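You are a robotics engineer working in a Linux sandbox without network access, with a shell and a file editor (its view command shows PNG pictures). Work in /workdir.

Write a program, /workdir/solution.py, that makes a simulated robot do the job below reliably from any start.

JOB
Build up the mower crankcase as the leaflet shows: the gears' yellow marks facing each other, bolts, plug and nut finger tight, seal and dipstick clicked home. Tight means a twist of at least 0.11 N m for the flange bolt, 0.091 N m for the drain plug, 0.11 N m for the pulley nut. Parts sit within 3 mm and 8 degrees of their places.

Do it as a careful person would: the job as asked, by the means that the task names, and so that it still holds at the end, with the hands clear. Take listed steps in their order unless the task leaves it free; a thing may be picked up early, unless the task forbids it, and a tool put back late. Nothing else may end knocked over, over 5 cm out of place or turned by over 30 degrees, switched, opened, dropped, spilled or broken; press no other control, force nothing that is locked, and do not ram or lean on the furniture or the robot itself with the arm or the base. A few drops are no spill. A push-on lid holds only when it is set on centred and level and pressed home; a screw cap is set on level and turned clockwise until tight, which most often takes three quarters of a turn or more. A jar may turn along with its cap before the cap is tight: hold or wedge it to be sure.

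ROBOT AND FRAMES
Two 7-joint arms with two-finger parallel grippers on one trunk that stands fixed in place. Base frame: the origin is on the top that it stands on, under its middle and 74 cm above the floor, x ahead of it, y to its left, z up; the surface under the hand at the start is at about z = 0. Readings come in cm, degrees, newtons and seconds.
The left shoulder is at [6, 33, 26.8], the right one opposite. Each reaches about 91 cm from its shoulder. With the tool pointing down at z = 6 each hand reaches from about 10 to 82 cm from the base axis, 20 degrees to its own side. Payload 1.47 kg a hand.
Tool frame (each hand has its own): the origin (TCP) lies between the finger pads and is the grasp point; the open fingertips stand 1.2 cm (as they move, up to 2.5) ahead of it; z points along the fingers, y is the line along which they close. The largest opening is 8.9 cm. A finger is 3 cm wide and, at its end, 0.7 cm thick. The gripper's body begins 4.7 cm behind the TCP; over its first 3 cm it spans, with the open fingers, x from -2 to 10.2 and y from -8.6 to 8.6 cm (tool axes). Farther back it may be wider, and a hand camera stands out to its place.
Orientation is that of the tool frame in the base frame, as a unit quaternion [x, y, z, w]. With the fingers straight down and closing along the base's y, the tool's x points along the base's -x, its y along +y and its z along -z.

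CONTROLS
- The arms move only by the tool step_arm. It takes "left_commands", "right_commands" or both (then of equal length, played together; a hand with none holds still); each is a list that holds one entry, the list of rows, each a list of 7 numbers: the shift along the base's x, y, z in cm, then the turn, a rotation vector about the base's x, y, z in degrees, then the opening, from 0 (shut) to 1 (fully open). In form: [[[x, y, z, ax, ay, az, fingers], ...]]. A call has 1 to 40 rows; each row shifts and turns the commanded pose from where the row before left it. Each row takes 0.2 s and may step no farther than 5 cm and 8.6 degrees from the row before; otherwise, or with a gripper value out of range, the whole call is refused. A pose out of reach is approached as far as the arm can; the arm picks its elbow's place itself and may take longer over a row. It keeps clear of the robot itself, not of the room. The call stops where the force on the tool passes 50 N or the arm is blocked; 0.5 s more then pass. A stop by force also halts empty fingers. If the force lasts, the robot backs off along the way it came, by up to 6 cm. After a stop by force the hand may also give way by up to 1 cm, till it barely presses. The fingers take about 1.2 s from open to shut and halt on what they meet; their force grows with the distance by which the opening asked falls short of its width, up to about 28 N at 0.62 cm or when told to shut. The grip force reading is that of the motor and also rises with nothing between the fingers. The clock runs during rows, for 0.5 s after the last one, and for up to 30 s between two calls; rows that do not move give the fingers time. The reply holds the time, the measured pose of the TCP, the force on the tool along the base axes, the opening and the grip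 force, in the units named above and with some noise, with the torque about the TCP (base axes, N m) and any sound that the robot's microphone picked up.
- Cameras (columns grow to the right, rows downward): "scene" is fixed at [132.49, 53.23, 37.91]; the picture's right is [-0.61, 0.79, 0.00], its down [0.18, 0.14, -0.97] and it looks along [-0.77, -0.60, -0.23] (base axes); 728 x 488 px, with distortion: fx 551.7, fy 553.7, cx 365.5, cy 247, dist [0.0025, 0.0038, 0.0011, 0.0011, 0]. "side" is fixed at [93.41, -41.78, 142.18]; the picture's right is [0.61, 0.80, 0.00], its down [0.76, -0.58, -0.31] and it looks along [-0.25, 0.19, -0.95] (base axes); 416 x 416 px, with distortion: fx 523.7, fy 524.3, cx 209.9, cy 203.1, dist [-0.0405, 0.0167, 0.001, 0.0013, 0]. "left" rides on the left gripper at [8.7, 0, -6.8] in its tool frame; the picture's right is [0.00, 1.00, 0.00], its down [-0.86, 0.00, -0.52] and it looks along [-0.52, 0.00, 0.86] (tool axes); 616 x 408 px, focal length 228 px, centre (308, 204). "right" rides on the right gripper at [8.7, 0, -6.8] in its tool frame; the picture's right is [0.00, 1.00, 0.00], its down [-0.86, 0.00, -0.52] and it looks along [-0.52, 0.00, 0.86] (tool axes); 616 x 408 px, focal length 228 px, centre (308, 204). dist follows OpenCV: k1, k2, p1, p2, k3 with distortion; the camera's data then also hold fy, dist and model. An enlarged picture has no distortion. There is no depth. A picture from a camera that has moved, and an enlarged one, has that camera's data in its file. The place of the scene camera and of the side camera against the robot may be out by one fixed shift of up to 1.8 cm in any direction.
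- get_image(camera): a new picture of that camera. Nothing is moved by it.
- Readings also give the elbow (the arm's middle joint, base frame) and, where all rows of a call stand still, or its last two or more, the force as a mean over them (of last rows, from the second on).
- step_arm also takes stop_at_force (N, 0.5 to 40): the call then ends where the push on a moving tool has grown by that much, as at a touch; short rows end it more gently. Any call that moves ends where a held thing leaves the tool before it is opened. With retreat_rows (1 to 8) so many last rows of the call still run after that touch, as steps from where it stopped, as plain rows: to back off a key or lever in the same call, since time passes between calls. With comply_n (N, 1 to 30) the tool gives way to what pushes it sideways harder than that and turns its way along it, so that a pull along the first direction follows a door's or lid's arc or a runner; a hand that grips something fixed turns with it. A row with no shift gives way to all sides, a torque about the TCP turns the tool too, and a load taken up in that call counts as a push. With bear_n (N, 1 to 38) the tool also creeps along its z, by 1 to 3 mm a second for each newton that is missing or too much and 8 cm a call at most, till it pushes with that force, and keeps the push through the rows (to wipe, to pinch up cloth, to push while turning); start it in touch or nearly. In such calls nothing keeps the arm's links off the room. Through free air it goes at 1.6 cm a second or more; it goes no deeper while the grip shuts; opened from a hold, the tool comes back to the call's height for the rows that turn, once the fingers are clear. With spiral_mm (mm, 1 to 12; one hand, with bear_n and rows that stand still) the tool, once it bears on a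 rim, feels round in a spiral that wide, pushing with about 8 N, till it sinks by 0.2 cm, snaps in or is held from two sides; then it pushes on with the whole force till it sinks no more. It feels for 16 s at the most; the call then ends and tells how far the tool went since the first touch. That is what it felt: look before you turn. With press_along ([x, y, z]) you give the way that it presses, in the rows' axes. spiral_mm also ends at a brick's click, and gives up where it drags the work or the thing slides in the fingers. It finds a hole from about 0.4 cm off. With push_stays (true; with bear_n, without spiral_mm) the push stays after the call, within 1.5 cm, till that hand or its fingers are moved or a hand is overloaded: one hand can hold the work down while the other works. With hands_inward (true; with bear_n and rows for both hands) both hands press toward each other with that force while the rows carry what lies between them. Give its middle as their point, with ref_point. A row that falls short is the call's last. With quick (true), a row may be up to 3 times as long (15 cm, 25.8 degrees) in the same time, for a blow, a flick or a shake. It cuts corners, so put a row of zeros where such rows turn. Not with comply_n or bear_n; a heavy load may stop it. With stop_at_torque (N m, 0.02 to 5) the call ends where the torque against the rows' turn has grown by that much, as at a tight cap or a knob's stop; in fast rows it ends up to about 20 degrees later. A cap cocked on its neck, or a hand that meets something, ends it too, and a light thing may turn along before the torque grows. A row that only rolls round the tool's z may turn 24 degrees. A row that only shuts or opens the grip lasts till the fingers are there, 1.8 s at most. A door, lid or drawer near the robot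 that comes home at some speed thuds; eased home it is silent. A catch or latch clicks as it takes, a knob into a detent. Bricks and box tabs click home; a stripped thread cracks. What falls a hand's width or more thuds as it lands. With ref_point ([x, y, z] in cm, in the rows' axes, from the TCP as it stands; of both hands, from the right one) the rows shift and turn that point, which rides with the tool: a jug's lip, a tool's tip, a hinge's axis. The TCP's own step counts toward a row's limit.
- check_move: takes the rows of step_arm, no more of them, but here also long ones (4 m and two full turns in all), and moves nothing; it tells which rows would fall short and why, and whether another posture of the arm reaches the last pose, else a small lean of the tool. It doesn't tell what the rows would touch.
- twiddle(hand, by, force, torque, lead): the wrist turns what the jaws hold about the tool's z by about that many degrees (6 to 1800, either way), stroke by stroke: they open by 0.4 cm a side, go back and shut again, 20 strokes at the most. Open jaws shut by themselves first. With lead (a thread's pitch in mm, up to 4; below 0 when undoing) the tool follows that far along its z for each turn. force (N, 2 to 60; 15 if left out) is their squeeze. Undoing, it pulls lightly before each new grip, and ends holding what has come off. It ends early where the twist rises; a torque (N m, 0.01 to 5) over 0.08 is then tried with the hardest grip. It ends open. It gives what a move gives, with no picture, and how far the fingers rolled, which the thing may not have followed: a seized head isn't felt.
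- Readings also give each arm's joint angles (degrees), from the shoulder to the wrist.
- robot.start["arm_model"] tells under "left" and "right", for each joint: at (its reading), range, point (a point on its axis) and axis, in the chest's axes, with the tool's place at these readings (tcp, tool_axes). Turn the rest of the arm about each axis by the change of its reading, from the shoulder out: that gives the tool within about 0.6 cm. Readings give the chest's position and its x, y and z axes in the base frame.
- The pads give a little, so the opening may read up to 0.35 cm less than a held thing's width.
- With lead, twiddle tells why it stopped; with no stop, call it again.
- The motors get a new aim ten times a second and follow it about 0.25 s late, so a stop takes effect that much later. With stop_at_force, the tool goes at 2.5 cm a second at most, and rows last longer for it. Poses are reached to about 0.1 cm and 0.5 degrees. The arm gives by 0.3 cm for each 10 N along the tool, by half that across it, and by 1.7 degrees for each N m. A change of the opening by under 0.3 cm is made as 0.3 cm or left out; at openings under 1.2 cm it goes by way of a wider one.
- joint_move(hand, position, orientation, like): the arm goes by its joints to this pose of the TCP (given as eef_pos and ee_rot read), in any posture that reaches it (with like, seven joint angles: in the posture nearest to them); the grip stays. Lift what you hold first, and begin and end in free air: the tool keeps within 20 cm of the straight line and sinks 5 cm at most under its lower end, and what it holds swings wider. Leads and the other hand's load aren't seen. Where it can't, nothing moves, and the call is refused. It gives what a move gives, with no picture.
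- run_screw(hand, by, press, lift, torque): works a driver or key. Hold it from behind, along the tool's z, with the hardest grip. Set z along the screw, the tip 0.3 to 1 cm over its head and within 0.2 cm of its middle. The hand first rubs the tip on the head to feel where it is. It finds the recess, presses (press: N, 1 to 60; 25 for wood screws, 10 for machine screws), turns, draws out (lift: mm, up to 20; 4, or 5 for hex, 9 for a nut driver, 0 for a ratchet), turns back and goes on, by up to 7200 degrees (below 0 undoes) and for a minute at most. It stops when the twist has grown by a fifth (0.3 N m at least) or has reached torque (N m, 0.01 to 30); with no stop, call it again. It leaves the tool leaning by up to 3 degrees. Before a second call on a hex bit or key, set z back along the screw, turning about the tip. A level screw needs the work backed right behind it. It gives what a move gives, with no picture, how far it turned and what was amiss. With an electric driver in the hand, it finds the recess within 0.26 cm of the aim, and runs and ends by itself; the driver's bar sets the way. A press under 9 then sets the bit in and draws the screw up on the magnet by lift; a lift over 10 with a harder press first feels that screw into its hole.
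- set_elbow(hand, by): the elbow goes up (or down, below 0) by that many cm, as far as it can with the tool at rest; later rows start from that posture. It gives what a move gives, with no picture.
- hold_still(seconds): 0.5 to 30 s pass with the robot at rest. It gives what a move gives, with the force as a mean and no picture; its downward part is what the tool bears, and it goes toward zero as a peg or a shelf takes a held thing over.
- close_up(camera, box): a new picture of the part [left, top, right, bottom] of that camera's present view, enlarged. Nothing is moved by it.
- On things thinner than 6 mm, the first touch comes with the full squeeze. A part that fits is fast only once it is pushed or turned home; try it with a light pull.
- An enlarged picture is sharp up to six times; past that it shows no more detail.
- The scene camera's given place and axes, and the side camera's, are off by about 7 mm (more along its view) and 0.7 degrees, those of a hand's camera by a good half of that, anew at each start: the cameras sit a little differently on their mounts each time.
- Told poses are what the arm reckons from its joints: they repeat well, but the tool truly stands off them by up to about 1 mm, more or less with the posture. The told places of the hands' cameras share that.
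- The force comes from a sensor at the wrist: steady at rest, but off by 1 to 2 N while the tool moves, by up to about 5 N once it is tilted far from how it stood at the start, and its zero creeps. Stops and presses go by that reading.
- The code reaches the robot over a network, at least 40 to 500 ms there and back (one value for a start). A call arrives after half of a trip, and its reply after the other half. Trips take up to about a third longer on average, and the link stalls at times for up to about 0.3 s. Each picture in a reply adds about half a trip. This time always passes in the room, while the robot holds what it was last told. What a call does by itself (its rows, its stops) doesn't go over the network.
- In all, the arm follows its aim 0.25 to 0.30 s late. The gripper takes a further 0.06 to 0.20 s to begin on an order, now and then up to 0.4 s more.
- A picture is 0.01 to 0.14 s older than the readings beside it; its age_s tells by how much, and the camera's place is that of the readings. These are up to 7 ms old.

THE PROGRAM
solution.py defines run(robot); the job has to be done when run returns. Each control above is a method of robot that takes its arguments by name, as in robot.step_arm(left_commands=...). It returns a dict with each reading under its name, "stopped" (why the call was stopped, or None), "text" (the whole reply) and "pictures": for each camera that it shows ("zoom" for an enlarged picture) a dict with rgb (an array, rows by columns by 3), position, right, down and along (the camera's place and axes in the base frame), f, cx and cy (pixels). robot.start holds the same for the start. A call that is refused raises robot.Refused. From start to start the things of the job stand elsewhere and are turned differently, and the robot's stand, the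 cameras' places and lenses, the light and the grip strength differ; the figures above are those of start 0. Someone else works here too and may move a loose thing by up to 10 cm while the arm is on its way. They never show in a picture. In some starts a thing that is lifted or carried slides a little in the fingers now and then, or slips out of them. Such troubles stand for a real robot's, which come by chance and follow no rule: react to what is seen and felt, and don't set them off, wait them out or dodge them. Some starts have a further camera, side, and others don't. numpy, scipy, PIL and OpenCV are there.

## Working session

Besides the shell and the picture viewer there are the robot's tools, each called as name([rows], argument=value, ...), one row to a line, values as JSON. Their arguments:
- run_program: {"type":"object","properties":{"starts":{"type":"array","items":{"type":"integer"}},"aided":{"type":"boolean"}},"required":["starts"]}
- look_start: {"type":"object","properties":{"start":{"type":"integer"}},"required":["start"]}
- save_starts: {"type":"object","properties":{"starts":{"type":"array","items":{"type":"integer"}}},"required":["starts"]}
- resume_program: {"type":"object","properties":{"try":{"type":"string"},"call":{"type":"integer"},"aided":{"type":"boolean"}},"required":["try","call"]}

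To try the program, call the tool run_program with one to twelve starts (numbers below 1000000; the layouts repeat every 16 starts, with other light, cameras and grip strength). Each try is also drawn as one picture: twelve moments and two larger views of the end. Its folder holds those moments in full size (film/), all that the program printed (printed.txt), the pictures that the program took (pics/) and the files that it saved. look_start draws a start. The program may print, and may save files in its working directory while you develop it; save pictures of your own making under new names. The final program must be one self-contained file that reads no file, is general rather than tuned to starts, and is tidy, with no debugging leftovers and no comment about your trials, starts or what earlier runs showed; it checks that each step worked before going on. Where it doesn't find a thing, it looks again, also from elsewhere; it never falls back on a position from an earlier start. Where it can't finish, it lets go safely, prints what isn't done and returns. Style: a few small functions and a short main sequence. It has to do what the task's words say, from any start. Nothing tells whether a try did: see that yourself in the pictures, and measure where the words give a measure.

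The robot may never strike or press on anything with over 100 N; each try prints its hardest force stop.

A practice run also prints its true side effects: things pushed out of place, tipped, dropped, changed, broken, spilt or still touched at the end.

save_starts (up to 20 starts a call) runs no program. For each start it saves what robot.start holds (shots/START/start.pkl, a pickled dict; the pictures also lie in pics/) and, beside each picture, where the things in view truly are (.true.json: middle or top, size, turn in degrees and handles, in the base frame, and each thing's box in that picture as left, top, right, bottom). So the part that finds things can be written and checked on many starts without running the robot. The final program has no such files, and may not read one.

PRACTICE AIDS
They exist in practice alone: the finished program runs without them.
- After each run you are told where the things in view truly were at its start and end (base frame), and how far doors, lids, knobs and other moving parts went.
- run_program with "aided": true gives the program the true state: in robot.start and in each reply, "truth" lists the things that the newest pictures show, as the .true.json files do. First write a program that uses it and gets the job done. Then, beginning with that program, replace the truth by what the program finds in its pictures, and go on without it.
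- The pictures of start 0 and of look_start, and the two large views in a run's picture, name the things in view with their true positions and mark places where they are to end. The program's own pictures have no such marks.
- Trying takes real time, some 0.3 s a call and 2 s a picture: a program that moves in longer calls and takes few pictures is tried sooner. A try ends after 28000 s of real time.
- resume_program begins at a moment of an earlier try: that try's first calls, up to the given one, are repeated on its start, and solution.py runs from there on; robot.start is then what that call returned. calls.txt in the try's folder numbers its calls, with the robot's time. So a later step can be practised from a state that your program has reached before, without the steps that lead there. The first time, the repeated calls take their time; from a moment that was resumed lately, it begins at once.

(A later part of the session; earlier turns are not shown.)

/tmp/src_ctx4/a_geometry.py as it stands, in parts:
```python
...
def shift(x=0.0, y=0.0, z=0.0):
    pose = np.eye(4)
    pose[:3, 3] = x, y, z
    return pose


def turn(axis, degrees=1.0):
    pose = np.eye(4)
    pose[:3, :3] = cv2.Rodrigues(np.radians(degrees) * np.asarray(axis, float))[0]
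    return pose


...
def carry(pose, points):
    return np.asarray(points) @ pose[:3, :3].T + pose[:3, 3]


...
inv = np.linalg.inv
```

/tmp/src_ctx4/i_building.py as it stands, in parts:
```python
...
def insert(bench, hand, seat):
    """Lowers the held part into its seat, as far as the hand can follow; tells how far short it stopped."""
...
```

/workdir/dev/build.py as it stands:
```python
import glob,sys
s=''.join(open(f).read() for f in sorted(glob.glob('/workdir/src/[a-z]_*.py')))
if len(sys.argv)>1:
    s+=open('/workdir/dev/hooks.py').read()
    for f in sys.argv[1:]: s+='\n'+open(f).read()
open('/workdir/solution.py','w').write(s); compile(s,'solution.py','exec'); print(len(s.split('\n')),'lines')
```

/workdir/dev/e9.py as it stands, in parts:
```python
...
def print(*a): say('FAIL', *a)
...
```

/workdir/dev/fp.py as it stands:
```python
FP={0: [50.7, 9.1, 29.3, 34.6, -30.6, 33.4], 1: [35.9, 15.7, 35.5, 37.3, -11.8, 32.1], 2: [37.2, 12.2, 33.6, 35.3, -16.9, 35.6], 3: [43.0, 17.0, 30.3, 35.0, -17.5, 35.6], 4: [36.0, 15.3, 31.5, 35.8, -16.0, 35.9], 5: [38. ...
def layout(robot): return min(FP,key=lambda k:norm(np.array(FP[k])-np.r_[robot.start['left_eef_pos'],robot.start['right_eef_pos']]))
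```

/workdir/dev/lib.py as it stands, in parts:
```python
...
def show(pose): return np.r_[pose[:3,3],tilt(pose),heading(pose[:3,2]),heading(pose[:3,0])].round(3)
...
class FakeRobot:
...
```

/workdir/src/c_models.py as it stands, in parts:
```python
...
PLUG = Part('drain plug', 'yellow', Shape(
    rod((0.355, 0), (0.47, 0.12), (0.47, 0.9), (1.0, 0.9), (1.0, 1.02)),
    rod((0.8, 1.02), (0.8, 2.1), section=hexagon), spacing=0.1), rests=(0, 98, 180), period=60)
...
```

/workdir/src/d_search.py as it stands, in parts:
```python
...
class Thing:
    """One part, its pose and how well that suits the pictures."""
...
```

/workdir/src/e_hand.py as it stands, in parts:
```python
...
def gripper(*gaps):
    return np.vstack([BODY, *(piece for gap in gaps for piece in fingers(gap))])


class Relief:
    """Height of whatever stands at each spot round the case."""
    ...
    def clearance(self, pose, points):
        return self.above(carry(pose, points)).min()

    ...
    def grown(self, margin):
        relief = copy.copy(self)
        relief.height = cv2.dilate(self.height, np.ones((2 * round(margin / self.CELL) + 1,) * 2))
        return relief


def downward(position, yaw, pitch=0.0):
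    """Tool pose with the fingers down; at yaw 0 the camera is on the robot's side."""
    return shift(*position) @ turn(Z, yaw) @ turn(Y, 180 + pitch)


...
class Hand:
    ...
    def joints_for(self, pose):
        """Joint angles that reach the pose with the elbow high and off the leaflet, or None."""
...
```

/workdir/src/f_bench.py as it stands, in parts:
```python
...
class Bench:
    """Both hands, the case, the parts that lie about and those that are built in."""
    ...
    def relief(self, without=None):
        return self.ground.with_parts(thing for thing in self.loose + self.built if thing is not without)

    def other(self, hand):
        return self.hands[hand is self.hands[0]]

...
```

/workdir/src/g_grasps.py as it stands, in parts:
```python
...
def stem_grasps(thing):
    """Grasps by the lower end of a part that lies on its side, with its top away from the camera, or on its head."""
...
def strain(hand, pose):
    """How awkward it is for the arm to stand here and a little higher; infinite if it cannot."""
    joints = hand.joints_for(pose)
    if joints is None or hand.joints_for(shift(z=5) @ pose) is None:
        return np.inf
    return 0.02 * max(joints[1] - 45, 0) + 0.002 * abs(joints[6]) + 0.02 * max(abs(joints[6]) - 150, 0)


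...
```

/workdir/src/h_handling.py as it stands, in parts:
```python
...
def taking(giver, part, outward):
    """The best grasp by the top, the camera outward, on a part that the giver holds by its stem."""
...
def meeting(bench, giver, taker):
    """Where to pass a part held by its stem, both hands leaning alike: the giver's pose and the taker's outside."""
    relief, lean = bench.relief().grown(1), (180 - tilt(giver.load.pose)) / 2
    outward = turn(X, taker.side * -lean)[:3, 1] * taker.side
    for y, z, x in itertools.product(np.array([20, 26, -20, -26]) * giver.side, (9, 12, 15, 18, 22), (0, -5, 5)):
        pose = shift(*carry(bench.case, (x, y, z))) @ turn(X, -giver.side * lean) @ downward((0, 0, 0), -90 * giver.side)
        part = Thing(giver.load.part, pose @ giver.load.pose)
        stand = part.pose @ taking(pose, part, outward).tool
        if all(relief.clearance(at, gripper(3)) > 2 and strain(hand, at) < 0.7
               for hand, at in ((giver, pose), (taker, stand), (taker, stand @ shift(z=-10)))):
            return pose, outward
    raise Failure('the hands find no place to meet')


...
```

```bash
cd /workdir; cat > /tmp/t1.py <<'E'
import sys; sys.path.insert(0,'/workdir/dev')
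import os; os.environ['OMP_NUM_THREADS']=os.environ['OPENBLAS_NUM_THREADS']='1'
from lib import *
np.set_printoptions(precision=2,suppress=True,linewidth=200)
b=Bench(FakeRobot(4))
for c in (-10,0,10):
  b.case=shift(49.5,c); b.ground=Relief(b.case); relief=b.relief().grown(1)
  for giver in b.hands:
    taker=b.other(giver); out=[]
    for roll in (0,90,180,270):
      ok=[]
      for y,z,x in itertools.product(np.array([20,-20,0])*giver.side,(15,22,28,34),(0,-5,5)):
        pose=shift(*carry(b.case,(x,y,z)))@turn(X,-giver.side*90)@downward((0,0,0),-90*giver.side+roll)
        s=strain(giver,pose); cl=relief.clearance(pose,gripper(3))
        if s<.7 and cl>2: ok.append((x,int(y),z))
      print(c,giver.name,roll,len(ok),ok[:12])
E
python3 /tmp/t1.py
```

```text
-10 left 0 21 [(0, 20, 22), (-5, 20, 22), (5, 20, 22), (0, 20, 28), (-5, 20, 28), (5, 20, 28), (0, 20, 34), (-5, 20, 34), (5, 20, 34), (0, -20, 28), (-5, -20, 28), (5, -20, 28)]
-10 left 90 27 [(0, 20, 15), (-5, 20, 15), (5, 20, 15), (0, 20, 22), (-5, 20, 22), (5, 20, 22), (0, 20, 28), (-5, 20, 28), (5, 20, 28), (0, 20, 34), (-5, 20, 34), (5, 20, 34)]
-10 left 180 27 [(0, 20, 15), (-5, 20, 15), (5, 20, 15), (0, 20, 22), (-5, 20, 22), (5, 20, 22), (0, 20, 28), (-5, 20, 28), (5, 20, 28), (0, 20, 34), (-5, 20, 34), (5, 20, 34)]
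-10 left 270 27 [(0, 20, 15), (-5, 20, 15), (5, 20, 15), (0, 20, 22), (-5, 20, 22), (5, 20, 22), (0, 20, 28), (-5, 20, 28), (5, 20, 28), (0, 20, 34), (-5, 20, 34), (5, 20, 34)]
-10 right 0 21 [(0, -20, 22), (-5, -20, 22), (5, -20, 22), (0, -20, 28), (-5, -20, 28), (5, -20, 28), (0, -20, 34), (-5, -20, 34), (5, -20, 34), (0, 20, 28), (-5, 20, 28), (5, 20, 28)]
-10 right 90 26 [(0, -20, 15), (-5, -20, 15), (5, -20, 15), (0, -20, 22), (-5, -20, 22), (5, -20, 22), (0, -20, 28), (-5, -20, 28), (5, -20, 28), (0, -20, 34), (-5, -20, 34), (5, -20, 34)]
-10 right 180 27 [(0, -20, 15), (-5, -20, 15), (5, -20, 15), (0, -20, 22), (-5, -20, 22), (5, -20, 22), (0, -20, 28), (-5, -20, 28), (5, -20, 28), (0, -20, 34), (-5, -20, 34), (5, -20, 34)]
-10 right 270 26 [(0, -20, 15), (-5, -20, 15), (5, -20, 15), (0, -20, 22), (-5, -20, 22), (5, -20, 22), (0, -20, 28), (-5, -20, 28), (5, -20, 28), (0, -20, 34), (-5, -20, 34), (5, -20, 34)]
0 left 0 21 [(0, 20, 22), (-5, 20, 22), (5, 20, 22), (0, 20, 28), (-5, 20, 28), (5, 20, 28), (0, 20, 34), (-5, 20, 34), (5, 20, 34), (0, -20, 28), (-5, -20, 28), (5, -20, 28)]
0 left 90 27 [(0, 20, 15), (-5, 20, 15), (5, 20, 15), (0, 20, 22), (-5, 20, 22), (5, 20, 22), (0, 20, 28), (-5, 20, 28), (5, 20, 28), (0, 20, 34), (-5, 20, 34), (5, 20, 34)]
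0 left 180 27 [(0, 20, 15), (-5, 20, 15), (5, 20, 15), (0, 20, 22), (-5, 20, 22), (5, 20, 22), (0, 20, 28), (-5, 20, 28), (5, 20, 28), (0, 20, 34), (-5, 20, 34), (5, 20, 34)]
0 left 270 27 [(0, 20, 15), (-5, 20, 15), (5, 20, 15), (0, 20, 22), (-5, 20, 22), (5, 20, 22), (0, 20, 28), (-5, 20, 28), (5, 20, 28), (0, 20, 34), (-5, 20, 34), (5, 20, 34)]
0 right 0 21 [(0, -20, 22), (-5, -20, 22), (5, -20, 22), (0, -20, 28), (-5, -20, 28), (5, -20, 28), (0, -20, 34), (-5, -20, 34), (5, -20, 34), (0, 20, 28), (-5, 20, 28), (5, 20, 28)]
0 right 90 26 [(0, -20, 15), (-5, -20, 15), (5, -20, 15), (0, -20, 22), (-5, -20, 22), (5, -20, 22), (0, -20, 28), (-5, -20, 28), (5, -20, 28), (0, -20, 34), (-5, -20, 34), (5, -20, 34)]
0 right 180 27 [(0, -20, 15), (-5, -20, 15), (5, -20, 15), (0, -20, 22), (-5, -20, 22), (5, -20, 22), (0, -20, 28), (-5, -20, 28), (5, -20, 28), (0, -20, 34), (-5, -20, 34), (5, -20, 34)]
0 right 270 26 [(0, -20, 15), (-5, -20, 15), (5, -20, 15), (0, -20, 22), (-5, -20, 22), (5, -20, 22), (0, -20, 28), (-5, -20, 28), (5, -20, 28), (0, -20, 34), (-5, -20, 34), (5, -20, 34)]
10 left 0 21 [(0, 20, 22), (-5, 20, 22), (5, 20, 22), (0, 20, 28), (-5, 20, 28), (5, 20, 28), (0, 20, 34), (-5, 20, 34), (5, 20, 34), (0, -20, 28), (-5, -20, 28), (5, -20, 28)]
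10 left 90 27 [(0, 20, 15), (-5, 20, 15), (5, 20, 15), (0, 20, 22), (-5, 20, 22), (5, 20, 22), (0, 20, 28), (-5, 20, 28), (5, 20, 28), (0, 20, 34), (-5, 20, 34), (5, 20, 34)]
10 left 180 27 [(0, 20, 15), (-5, 20, 15), (5, 20, 15), (0, 20, 22), (-5, 20, 22), (5, 20, 22), (0, 20, 28), (-5, 20, 28), (5, 20, 28), (0, 20, 34), (-5, 20, 34), (5, 20, 34)]
10 left 270 27 [(0, 20, 15), (-5, 20, 15), (5, 20, 15), (0, 20, 22), (-5, 20, 22), (5, 20, 22), (0, 20, 28), (-5, 20, 28), (5, 20, 28), (0, 20, 34), (-5, 20, 34), (5, 20, 34)]
10 right 0 21 [(0, -20, 22), (-5, -20, 22), (5, -20, 22), (0, -20, 28), (-5, -20, 28), (5, -20, 28), (0, -20, 34), (-5, -20, 34), (5, -20, 34), (0, 20, 28), (-5, 20, 28), (5, 20, 28)]
10 right 90 26 [(0, -20, 15), (-5, -20, 15), (5, -20, 15), (0, -20, 22), (-5, -20, 22), (5, -20, 22), (0, -20, 28), (-5, -20, 28), (5, -20, 28), (0, -20, 34), (-5, -20, 34), (5, -20, 34)]
10 right 180 27 [(0, -20, 15), (-5, -20, 15), (5, -20, 15), (0, -20, 22), (-5, -20, 22), (5, -20, 22), (0, -20, 28), (-5, -20, 28), (5, -20, 28), (0, -20, 34), (-5, -20, 34), (5, -20, 34)]
10 right 270 26 [(0, -20, 15), (-5, -20, 15), (5, -20, 15), (0, -20, 22), (-5, -20, 22), (5, -20, 22), (0, -20, 28), (-5, -20, 28), (5, -20, 28), (0, -20, 34), (-5, -20, 34), (5, -20, 34)]
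```

```bash
cd /workdir; sed -i 's/(9, 12, 15, 18, 22), (0, -5, 5))/(9, 12, 15, 18, 22, 27, 32), (0, -5, 5))/' src/h_handling.py; cat > /tmp/t1.py <<'E'
import sys; sys.path.insert(0,'/workdir/dev')
import os; os.environ['OMP_NUM_THREADS']=os.environ['OPENBLAS_NUM_THREADS']='1'
from lib import *
np.set_printoptions(precision=2,suppress=True,linewidth=200)
b=Bench(FakeRobot(4))
for c in (-10,0,10):
  b.case=shift(49.5,c); b.ground=Relief(b.case)
  for giver in b.hands:
    taker=b.other(giver)
    th=Thing(PLUG,shift(50,20,3.1)@turn(X,180))
    g=next(stem_grasps(th)); giver.load=Thing(PLUG,inv(g.tool))
    t=time.process_time()
    try:
        pose,out=meeting(b,giver,taker); part=Thing(PLUG,pose@giver.load.pose); st=part.pose@taking(pose,part,out).tool
        print(c,giver.name,show(pose),giver.joints_for(pose).round(),show(st),taker.joints_for(st).round(),time.process_time()-t)
    except Failure as e: print(c,giver.name,e)
E
python3 /tmp/t1.py
```

```text
-10 left [  44.5   10.    27.    90.   -90.  -135. ] [ -3.   4.   0. 139.  88.  92.  37.] [ 44.5    4.55  27.    90.    90.   161.56] [ 21.   8.   0. 134. 107.  77.  36.] 0.10902555999999997
-10 right [ 44.5 -30.   27.   90.   90.  135. ] [-32.  14.   0. 125.  64. 111.  36.] [ 44.5  -24.55  27.    90.   -90.   -45.  ] [ 44.  25.   0. 109. 124.  60.  37.] 0.09749220999999997
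0 left [  44.5   20.    27.    90.   -90.  -135. ] [-19.   7.   0. 135.  75. 102.  37.] [ 44.5   14.55  27.    90.    90.   161.56] [ 34.  15.   0. 124. 117.  68.  36.] 0.10942333999999998
0 right [ 44.5 -20.   27.   90.   90.  135. ] [-19.   7.   0. 135.  75. 102.  37.] [ 44.5  -14.55  27.    90.   -90.   -45.  ] [ 34.  15.   0. 124. 117.  68.  36.] 0.09375741999999998
10 left [  44.5   30.    27.    90.   -90.  -135. ] [-32.  14.   0. 125.  64. 111.  36.] [ 44.5   24.55  27.    90.    90.   161.56] [ 44.  25.   0. 109. 124.  60.  37.] 0.11567866000000004
10 right [ 44.5 -10.   27.   90.   90.  135. ] [ -3.   4.   0. 139.  88.  92.  37.] [ 44.5   -4.55  27.    90.   -90.   -45.  ] [ 21.   8.   0. 134. 107.  77.  36.] 0.09555793999999995
```

```bash
cd /workdir; python3 dev/build.py dev/fp.py dev/e9.py; python3 -m pyflakes solution.py | head; wc -l solution.py
```

```text
1691 lines
1690 solution.py
python3.13: No module named pyflakes
```

run_program(starts=[0,1,3,4,8,10,13,14])

```text
start 0: the program crashed; ended at 0 s after 0 calls; force stops 0; side effects: none; picture: runs/020_start0/film.png
truly, at the start (base frame, cm): crank gear middle [64.8, -40.5, 1.9], turned -107.0 degrees; camshaft middle [55.0, -35.6, 4.0], turned 12.0 degrees; governor gear middle [61.9, -23.5, 1.7], turned 67.0 degrees; governor spool middle [46.5, -50.9, 1.9], turned 157.0 degrees; thrust washer middle [54.5, -26.5, 2.0], turned 90.0 degrees; crank bearing middle [63.8, -49.0, 1.6], turned 28.0 degrees; dowel pin middle [60.6, -17.8, 2.2], turned -38.0 degrees; dowel pin middle [66.4, -29.0, 1.2], turned -76.0 degrees; case gasket middle [41.5, -37.5, 2.1], turned 90.0 degrees; sump cover middle [42.9, 28.9, 2.6], turned -85.0 degrees; drive pulley middle [42.5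, 10.8, 2.0], turned -102.0 degrees; pulley washer middle [54.5, 23.0, 2.1], turned 90.0 degrees; flange bolt middle [66.0, -7.2, 1.3], turned 35.0 degrees; flange bolt middle [63.5, -0.2, 1.7], turned 92.0 degrees; flange bolt middle [50.4, 4.9, 1.7], turned 30.0 degrees; flange bolt middle [58.5, 8.6, 1.7], turned -57.0 degrees
truly, at the end (base frame, cm): crank gear middle [64.8, -40.5, 1.9], turned -107.0 degrees; camshaft middle [55.0, -35.6, 4.0], turned 12.0 degrees; governor gear middle [61.9, -23.5, 1.7], turned 67.0 degrees; governor spool middle [46.5, -50.9, 1.9], turned 157.0 degrees; thrust washer middle [54.5, -26.5, 2.0], turned 90.0 degrees; crank bearing middle [63.8, -49.0, 1.6], turned 28.0 degrees; dowel pin middle [60.6, -17.8, 2.2], turned -38.0 degrees; dowel pin middle [66.4, -29.0, 1.2], turned -76.0 degrees; case gasket middle [41.5, -37.5, 2.1], turned 90.0 degrees; sump cover middle [42.9, 28.9, 2.6], turned -85.0 degrees; drive pulley middle [42.5, 10.8, 2.0], turned -102.0 degrees; pulley washer middle [54.5, 23.0, 2.1], turned 90.0 degrees; flange bolt middle [66.0, -7.2, 1.3], turned 35.0 degrees; flange bolt middle [63.5, -0.2, 1.7], turned 92.0 degrees; flange bolt middle [50.4, 4.9, 1.7], turned 30.0 degrees; flange bolt middle [58.5, 8.6, 1.7], turned -57.0 degrees
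Traceback (most recent call last):
  File "solution.py", line 1674, in run
    say('layout', layout(robot)); b = Bench(robot); bad = []
    ~~~^^^^^^^^^^^^^^^^^^^^^^^^^
  File "solution.py", line 1595, in say
    with open('out.txt', 'a') as f: print(*a, file=f)
                                    ~~~~~^^^^^^^^^^^^
TypeError: print() got an unexpected keyword argument 'file'

start 1: the program crashed; ended at 0 s after 0 calls; force stops 0; side effects: none; picture: runs/020_start1/film.png
truly, at the start (base frame, cm): crank gear middle [63.2, -25.5, 1.9], turned 104.0 degrees; camshaft middle [59.0, -15.0, 4.2], turned 90.0 degrees; governor gear middle [63.2, -6.7, 1.7], turned -109.0 degrees; governor spool middle [46.0, -29.5, 1.9], turned 19.0 degrees; thrust washer middle [54.5, -6.5, 2.0], turned 90.0 degrees; crank bearing middle [55.0, -30.8, 1.6], turned -136.0 degrees; dowel pin middle [67.8, 4.1, 0.5], turned 95.0 degrees; dowel pin middle [62.3, 6.0, 2.2], turned 90.0 degrees; case gasket middle [41.5, -17.5, 2.1], turned 90.0 degrees; sump cover middle [41.5, 37.4, 2.6], turned 90.0 degrees; drive pulley middle [51.8, 53.2, 1.6], turned 85.0 degrees; pulley washer middle [54.5, 43.0, 2.1], turned 90.0 degrees; flange bolt middle [65.8, 15.8, 1.3], turned -5.0 degrees; flange bolt middle [34.6, 21.1, 1.7], turned -111.0 degrees; flange bolt middle [38.1, 24.7, 1.7], turned 171.0 degrees; flange bolt middle [65.8, 22.1, 1.2], turned -23.0 degrees
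truly, at the end (base frame, cm): crank gear middle [63.2, -25.5, 1.9], turned 104.0 degrees; camshaft middle [59.0, -15.0, 4.2], turned 90.0 degrees; governor gear middle [63.2, -6.7, 1.7], turned -109.0 degrees; governor spool middle [46.0, -29.5, 1.9], turned 19.0 degrees; thrust washer middle [54.5, -6.5, 2.0], turned 90.0 degrees; crank bearing middle [55.0, -30.8, 1.6], turned -136.0 degrees; dowel pin middle [67.8, 4.1, 0.5], turned 95.0 degrees; dowel pin middle [62.3, 6.0, 2.2], turned 90.0 degrees; case gasket middle [41.5, -17.5, 2.1], turned 90.0 degrees; sump cover middle [41.5, 37.4, 2.6], turned 90.0 degrees; drive pulley middle [51.8, 53.2, 1.6], turned 85.0 degrees; pulley washer middle [54.5, 43.0, 2.1], turned 90.0 degrees; flange bolt middle [65.8, 15.8, 1.3], turned -5.0 degrees; flange bolt middle [34.6, 21.1, 1.7], turned -111.0 degrees; flange bolt middle [38.1, 24.7, 1.7], turned 171.0 degrees; flange bolt middle [65.8, 22.1, 1.2], turned -23.0 degrees
Traceback (most recent call last):
  File "solution.py", line 1674, in run
    say('layout', layout(robot)); b = Bench(robot); bad = []
    ~~~^^^^^^^^^^^^^^^^^^^^^^^^^
  File "solution.py", line 1595, in say
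    with open('out.txt', 'a') as f: print(*a, file=f)
                                    ~~~~~^^^^^^^^^^^^
TypeError: print() got an unexpected keyword argument 'file'

start 3: the program crashed; ended at 0 s after 0 calls; force stops 0; side effects: none; picture: runs/020_start3/film.png
truly, at the start (base frame, cm): crank gear middle [64.3, -28.3, 1.9], turned -18.0 degrees; camshaft middle [59.0, -20.0, 4.2], turned 90.0 degrees; governor gear middle [63.5, -10.6, 1.7], turned -121.0 degrees; governor spool middle [60.7, -35.7, 1.9], turned -154.0 degrees; thrust washer middle [54.5, -11.5, 2.0], turned 90.0 degrees; crank bearing middle [54.0, -28.5, 1.6], turned 90.0 degrees; dowel pin middle [66.2, -5.5, 1.2], turned 22.0 degrees; dowel pin middle [66.8, 15.1, 0.5], turned 77.0 degrees; case gasket middle [41.5, -22.5, 2.1], turned 90.0 degrees; sump cover middle [41.5, 32.3, 2.6], turned 90.0 degrees; drive pulley middle [60.0, 45.1, 2.0], turned 168.0 degrees; pulley washer middle [54.5, 38.0, 2.1], turned 90.0 degrees; flange bolt middle [34.9, 14.8, 1.7], turned 123.0 degrees; flange bolt middle [61.1, 10.3, 1.7], turned -25.0 degrees; flange bolt middle [57.3, 20.1, 1.7], turned 10.0 degrees; flange bolt middle [62.3, 23.5, 3.1], turned 90.0 degrees
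truly, at the end (base frame, cm): crank gear middle [64.3, -28.3, 1.9], turned -18.0 degrees; camshaft middle [59.0, -20.0, 4.2], turned 90.0 degrees; governor gear middle [63.5, -10.6, 1.7], turned -121.0 degrees; governor spool middle [60.7, -35.7, 1.9], turned -154.0 degrees; thrust washer middle [54.5, -11.5, 2.0], turned 90.0 degrees; crank bearing middle [54.0, -28.5, 1.6], turned 90.0 degrees; dowel pin middle [66.2, -5.5, 1.2], turned 22.0 degrees; dowel pin middle [66.8, 15.1, 0.5], turned 77.0 degrees; case gasket middle [41.5, -22.5, 2.1], turned 90.0 degrees; sump cover middle [41.5, 32.3, 2.6], turned 90.0 degrees; drive pulley middle [60.0, 45.1, 2.0], turned 168.0 degrees; pulley washer middle [54.5, 38.0, 2.1], turned 90.0 degrees; flange bolt middle [34.9, 14.8, 1.7], turned 123.0 degrees; flange bolt middle [61.1, 10.3, 1.7], turned -25.0 degrees; flange bolt middle [57.3, 20.1, 1.7], turned 10.0 degrees; flange bolt middle [62.3, 23.5, 3.1], turned 90.0 degrees
Traceback (most recent call last):
  File "solution.py", line 1674, in run
    say('layout', layout(robot)); b = Bench(robot); bad = []
    ~~~^^^^^^^^^^^^^^^^^^^^^^^^^
  File "solution.py", line 1595, in say
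    with open('out.txt', 'a') as f: print(*a, file=f)
                                    ~~~~~^^^^^^^^^^^^
TypeError: print() got an unexpected keyword argument 'file'

start 4: the program crashed; ended at 0 s after 0 calls; force stops 0; side effects: none; picture: runs/020_start4/film.png
truly, at the start (base frame, cm): crank gear middle [62.0, -29.5, 1.9], turned 90.0 degrees; camshaft middle [62.2, -20.9, 4.0], turned -21.0 degrees; governor gear middle [62.0, -11.5, 1.7], turned 90.0 degrees; governor spool middle [51.9, -20.6, 1.9], turned 135.0 degrees; thrust washer middle [54.5, -11.5, 2.0], turned 90.0 degrees; crank bearing middle [54.0, -28.5, 1.6], turned 90.0 degrees; dowel pin middle [66.7, -6.6, 0.5], turned -90.0 degrees; dowel pin middle [62.3, 1.0, 2.2], turned 90.0 degrees; case gasket middle [41.5, -22.5, 2.1], turned 90.0 degrees; sump cover middle [38.3, 37.3, 2.6], turned 97.0 degrees; drive pulley middle [55.3, 30.0, 2.0], turned 90.0 degrees; pulley washer middle [54.5, 38.0, 2.1], turned 90.0 degrees; flange bolt middle [65.8, 7.4, 1.3], turned -21.0 degrees; flange bolt middle [63.5, 3.7, 1.7], turned -104.0 degrees; flange bolt middle [37.1, 20.3, 1.7], turned -108.0 degrees; flange bolt middle [62.3, 23.5, 3.1], turned 90.0 degrees
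truly, at the end (base frame, cm): crank gear middle [62.0, -29.5, 1.9], turned 90.0 degrees; camshaft middle [62.2, -20.9, 4.0], turned -21.0 degrees; governor gear middle [62.0, -11.5, 1.7], turned 90.0 degrees; governor spool middle [51.9, -20.6, 1.9], turned 135.0 degrees; thrust washer middle [54.5, -11.5, 2.0], turned 90.0 degrees; crank bearing middle [54.0, -28.5, 1.6], turned 90.0 degrees; dowel pin middle [66.7, -6.6, 0.5], turned -90.0 degrees; dowel pin middle [62.3, 1.0, 2.2], turned 90.0 degrees; case gasket middle [41.5, -22.5, 2.1], turned 90.0 degrees; sump cover middle [38.3, 37.3, 2.6], turned 97.0 degrees; drive pulley middle [55.3, 30.0, 2.0], turned 90.0 degrees; pulley washer middle [54.5, 38.0, 2.1], turned 90.0 degrees; flange bolt middle [65.8, 7.4, 1.3], turned -21.0 degrees; flange bolt middle [63.5, 3.7, 1.7], turned -104.0 degrees; flange bolt middle [37.1, 20.3, 1.7], turned -108.0 degrees; flange bolt middle [62.3, 23.5, 3.1], turned 90.0 degrees
Traceback (most recent call last):
  File "solution.py", line 1674, in run
    say('layout', layout(robot)); b = Bench(robot); bad = []
    ~~~^^^^^^^^^^^^^^^^^^^^^^^^^
  File "solution.py", line 1595, in say
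    with open('out.txt', 'a') as f: print(*a, file=f)
                                    ~~~~~^^^^^^^^^^^^
TypeError: print() got an unexpected keyword argument 'file'

start 8: the program crashed; ended at 0 s after 0 calls; force stops 0; side effects: none; picture: runs/020_start8/film.png
truly, at the start (base frame, cm): crank gear middle [62.6, -38.7, 1.9], turned 30.0 degrees; camshaft middle [59.0, -25.0, 4.2], turned 90.0 degrees; governor gear middle [62.0, -16.5, 1.7], turned 90.0 degrees; governor spool middle [52.4, -28.4, 1.9], turned -11.0 degrees; thrust washer middle [54.5, -16.5, 2.0], turned 90.0 degrees; crank bearing middle [54.0, -33.5, 1.6], turned 90.0 degrees; dowel pin middle [64.8, -8.9, 2.2], turned -167.0 degrees; dowel pin middle [66.8, -4.3, 0.5], turned -89.0 degrees; case gasket middle [41.5, -27.5, 2.1], turned 90.0 degrees; sump cover middle [33.8, 32.9, 2.6], turned 165.0 degrees; drive pulley middle [54.7, 22.3, 2.0], turned -80.0 degrees; pulley washer middle [54.5, 33.0, 2.1], turned 90.0 degrees; flange bolt middle [59.9, -3.1, 1.7], turned 118.0 degrees; flange bolt middle [64.2, 14.9, 1.7], turned -24.0 degrees; flange bolt middle [45.9, 13.2, 1.7], turned -112.0 degrees; flange bolt middle [62.3, 18.5, 3.1], turned 90.0 degrees
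truly, at the end (base frame, cm): crank gear middle [62.6, -38.7, 1.9], turned 30.0 degrees; camshaft middle [59.0, -25.0, 4.2], turned 90.0 degrees; governor gear middle [62.0, -16.5, 1.7], turned 90.0 degrees; governor spool middle [52.4, -28.4, 1.9], turned -11.0 degrees; thrust washer middle [54.5, -16.5, 2.0], turned 90.0 degrees; crank bearing middle [54.0, -33.5, 1.6], turned 90.0 degrees; dowel pin middle [64.8, -8.9, 2.2], turned -167.0 degrees; dowel pin middle [66.8, -4.3, 0.5], turned -89.0 degrees; case gasket middle [41.5, -27.5, 2.1], turned 90.0 degrees; sump cover middle [33.8, 32.9, 2.6], turned 165.0 degrees; drive pulley middle [54.7, 22.3, 2.0], turned -80.0 degrees; pulley washer middle [54.5, 33.0, 2.1], turned 90.0 degrees; flange bolt middle [59.9, -3.1, 1.7], turned 118.0 degrees; flange bolt middle [64.2, 14.9, 1.7], turned -24.0 degrees; flange bolt middle [45.9, 13.2, 1.7], turned -112.0 degrees; flange bolt middle [62.3, 18.5, 3.1], turned 90.0 degrees
Traceback (most recent call last):
  File "solution.py", line 1674, in run
    say('layout', layout(robot)); b = Bench(robot); bad = []
    ~~~^^^^^^^^^^^^^^^^^^^^^^^^^
  File "solution.py", line 1595, in say
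    with open('out.txt', 'a') as f: print(*a, file=f)
                                    ~~~~~^^^^^^^^^^^^
TypeError: print() got an unexpected keyword argument 'file'

start 10: the program crashed; ended at 0 s after 0 calls; force stops 0; side effects: none; picture: runs/020_start10/film.png
truly, at the start (base frame, cm): crank gear middle [63.4, -26.3, 1.9], turned 77.0 degrees; camshaft middle [59.0, -15.0, 4.2], turned 90.0 degrees; governor gear middle [62.0, -6.5, 1.7], turned 90.0 degrees; governor spool middle [59.3, -21.3, 1.9], turned 168.0 degrees; thrust washer middle [54.5, -6.5, 2.0], turned 90.0 degrees; crank bearing middle [54.0, -23.5, 1.6], turned 90.0 degrees; dowel pin middle [64.2, 1.2, 2.2], turned 80.0 degrees; dowel pin middle [66.1, -6.1, 1.2], turned -167.0 degrees; case gasket middle [41.5, -17.5, 2.1], turned 90.0 degrees; sump cover middle [41.5, 37.4, 2.6], turned 90.0 degrees; drive pulley middle [64.7, 46.3, 2.0], turned -103.0 degrees; pulley washer middle [54.5, 43.0, 2.1], turned 90.0 degrees; flange bolt middle [47.7, 24.0, 1.7], turned 23.0 degrees; flange bolt middle [63.2, 7.9, 1.7], turned 113.0 degrees; flange bolt middle [58.9, 27.3, 1.7], turned 29.0 degrees; flange bolt middle [66.7, 26.3, 0.7], turned 12.0 degrees
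truly, at the end (base frame, cm): crank gear middle [63.4, -26.3, 1.9], turned 77.0 degrees; camshaft middle [59.0, -15.0, 4.2], turned 90.0 degrees; governor gear middle [62.0, -6.5, 1.7], turned 90.0 degrees; governor spool middle [59.3, -21.3, 1.9], turned 168.0 degrees; thrust washer middle [54.5, -6.5, 2.0], turned 90.0 degrees; crank bearing middle [54.0, -23.5, 1.6], turned 90.0 degrees; dowel pin middle [64.2, 1.2, 2.2], turned 80.0 degrees; dowel pin middle [66.1, -6.1, 1.2], turned -167.0 degrees; case gasket middle [41.5, -17.5, 2.1], turned 90.0 degrees; sump cover middle [41.5, 37.4, 2.6], turned 90.0 degrees; drive pulley middle [64.7, 46.3, 2.0], turned -103.0 degrees; pulley washer middle [54.5, 43.0, 2.1], turned 90.0 degrees; flange bolt middle [47.7, 24.0, 1.7], turned 23.0 degrees; flange bolt middle [63.2, 7.9, 1.7], turned 113.0 degrees; flange bolt middle [58.9, 27.3, 1.7], turned 29.0 degrees; flange bolt middle [66.7, 26.3, 0.7], turned 12.0 degrees
Traceback (most recent call last):
  File "solution.py", line 1674, in run
    say('layout', layout(robot)); b = Bench(robot); bad = []
    ~~~^^^^^^^^^^^^^^^^^^^^^^^^^
  File "solution.py", line 1595, in say
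    with open('out.txt', 'a') as f: print(*a, file=f)
                                    ~~~~~^^^^^^^^^^^^
TypeError: print() got an unexpected keyword argument 'file'

start 13: the program crashed; ended at 0 s after 0 calls; force stops 0; side effects: none; picture: runs/020_start13/film.png
truly, at the start (base frame, cm): crank gear middle [54.4, -35.0, 1.9], turned -47.0 degrees; camshaft middle [64.3, -20.2, 4.0], turned -70.0 degrees; governor gear middle [62.0, -11.5, 1.7], turned 90.0 degrees; governor spool middle [54.8, -17.6, 1.9], turned 93.0 degrees; thrust washer middle [54.5, -11.5, 2.0], turned 90.0 degrees; crank bearing middle [63.5, -29.3, 1.6], turned 145.0 degrees; dowel pin middle [60.4, -37.3, 0.5], turned 165.0 degrees; dowel pin middle [66.4, 13.4, 1.2], turned -20.0 degrees; case gasket middle [41.5, -22.5, 2.1], turned 90.0 degrees; sump cover middle [41.5, 32.3, 2.6], turned 90.0 degrees; drive pulley middle [55.3, 30.0, 2.0], turned 90.0 degrees; pulley washer middle [54.5, 38.0, 2.1], turned 90.0 degrees; flange bolt middle [42.6, 19.3, 1.7], turned 88.0 degrees; flange bolt middle [60.0, 12.0, 1.7], turned 78.0 degrees; flange bolt middle [58.6, 19.9, 1.7], turned 57.0 degrees; flange bolt middle [62.3, 23.5, 3.1], turned 90.0 degrees
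truly, at the end (base frame, cm): crank gear middle [54.4, -35.0, 1.9], turned -47.0 degrees; camshaft middle [64.3, -20.2, 4.0], turned -70.0 degrees; governor gear middle [62.0, -11.5, 1.7], turned 90.0 degrees; governor spool middle [54.8, -17.6, 1.9], turned 93.0 degrees; thrust washer middle [54.5, -11.5, 2.0], turned 90.0 degrees; crank bearing middle [63.5, -29.3, 1.6], turned 145.0 degrees; dowel pin middle [60.4, -37.3, 0.5], turned 165.0 degrees; dowel pin middle [66.4, 13.4, 1.2], turned -20.0 degrees; case gasket middle [41.5, -22.5, 2.1], turned 90.0 degrees; sump cover middle [41.5, 32.3, 2.6], turned 90.0 degrees; drive pulley middle [55.3, 30.0, 2.0], turned 90.0 degrees; pulley washer middle [54.5, 38.0, 2.1], turned 90.0 degrees; flange bolt middle [42.6, 19.3, 1.7], turned 88.0 degrees; flange bolt middle [60.0, 12.0, 1.7], turned 78.0 degrees; flange bolt middle [58.6, 19.9, 1.7], turned 57.0 degrees; flange bolt middle [62.3, 23.5, 3.1], turned 90.0 degrees
Traceback (most recent call last):
  File "solution.py", line 1674, in run
    say('layout', layout(robot)); b = Bench(robot); bad = []
    ~~~^^^^^^^^^^^^^^^^^^^^^^^^^
  File "solution.py", line 1595, in say
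    with open('out.txt', 'a') as f: print(*a, file=f)
                                    ~~~~~^^^^^^^^^^^^
TypeError: print() got an unexpected keyword argument 'file'

start 14: the program crashed; ended at 0 s after 0 calls; force stops 0; side effects: none; picture: runs/020_start14/film.png
truly, at the start (base frame, cm): crank gear middle [61.0, -46.5, 1.9], turned 159.0 degrees; camshaft middle [59.0, -35.0, 4.2], turned 90.0 degrees; governor gear middle [62.0, -26.5, 1.7], turned 90.0 degrees; governor spool middle [52.2, -47.8, 1.9], turned 180.0 degrees; thrust washer middle [54.5, -26.5, 2.0], turned 90.0 degrees; crank bearing middle [54.0, -43.5, 1.6], turned 90.0 degrees; dowel pin middle [66.7, -15.5, 0.5], turned -88.0 degrees; dowel pin middle [59.5, -20.0, 2.2], turned -76.0 degrees; case gasket middle [41.5, -37.5, 2.1], turned 90.0 degrees; sump cover middle [41.5, 17.4, 2.6], turned 90.0 degrees; drive pulley middle [58.4, 32.3, 1.7], turned 41.0 degrees; pulley washer middle [54.5, 23.0, 2.1], turned 90.0 degrees; flange bolt middle [60.7, 1.1, 1.7], turned 93.0 degrees; flange bolt middle [59.5, -11.1, 1.7], turned 101.0 degrees; flange bolt middle [64.1, 5.3, 1.7], turned 85.0 degrees; flange bolt middle [67.6, -3.1, 0.7], turned -4.0 degrees
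truly, at the end (base frame, cm): crank gear middle [61.0, -46.5, 1.9], turned 159.0 degrees; camshaft middle [59.0, -35.0, 4.2], turned 90.0 degrees; governor gear middle [62.0, -26.5, 1.7], turned 90.0 degrees; governor spool middle [52.2, -47.8, 1.9], turned 180.0 degrees; thrust washer middle [54.5, -26.5, 2.0], turned 90.0 degrees; crank bearing middle [54.0, -43.5, 1.6], turned 90.0 degrees; dowel pin middle [66.7, -15.5, 0.5], turned -88.0 degrees; dowel pin middle [59.5, -20.0, 2.2], turned -76.0 degrees; case gasket middle [41.5, -37.5, 2.1], turned 90.0 degrees; sump cover middle [41.5, 17.4, 2.6], turned 90.0 degrees; drive pulley middle [58.4, 32.3, 1.7], turned 41.0 degrees; pulley washer middle [54.5, 23.0, 2.1], turned 90.0 degrees; flange bolt middle [60.7, 1.1, 1.7], turned 93.0 degrees; flange bolt middle [59.5, -11.1, 1.7], turned 101.0 degrees; flange bolt middle [64.1, 5.3, 1.7], turned 85.0 degrees; flange bolt middle [67.6, -3.1, 0.7], turned -4.0 degrees
Traceback (most recent call last):
  File "solution.py", line 1674, in run
    say('layout', layout(robot)); b = Bench(robot); bad = []
    ~~~^^^^^^^^^^^^^^^^^^^^^^^^^
  File "solution.py", line 1595, in say
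    with open('out.txt', 'a') as f: print(*a, file=f)
                                    ~~~~~^^^^^^^^^^^^
TypeError: print() got an unexpected keyword argument 'file'
```

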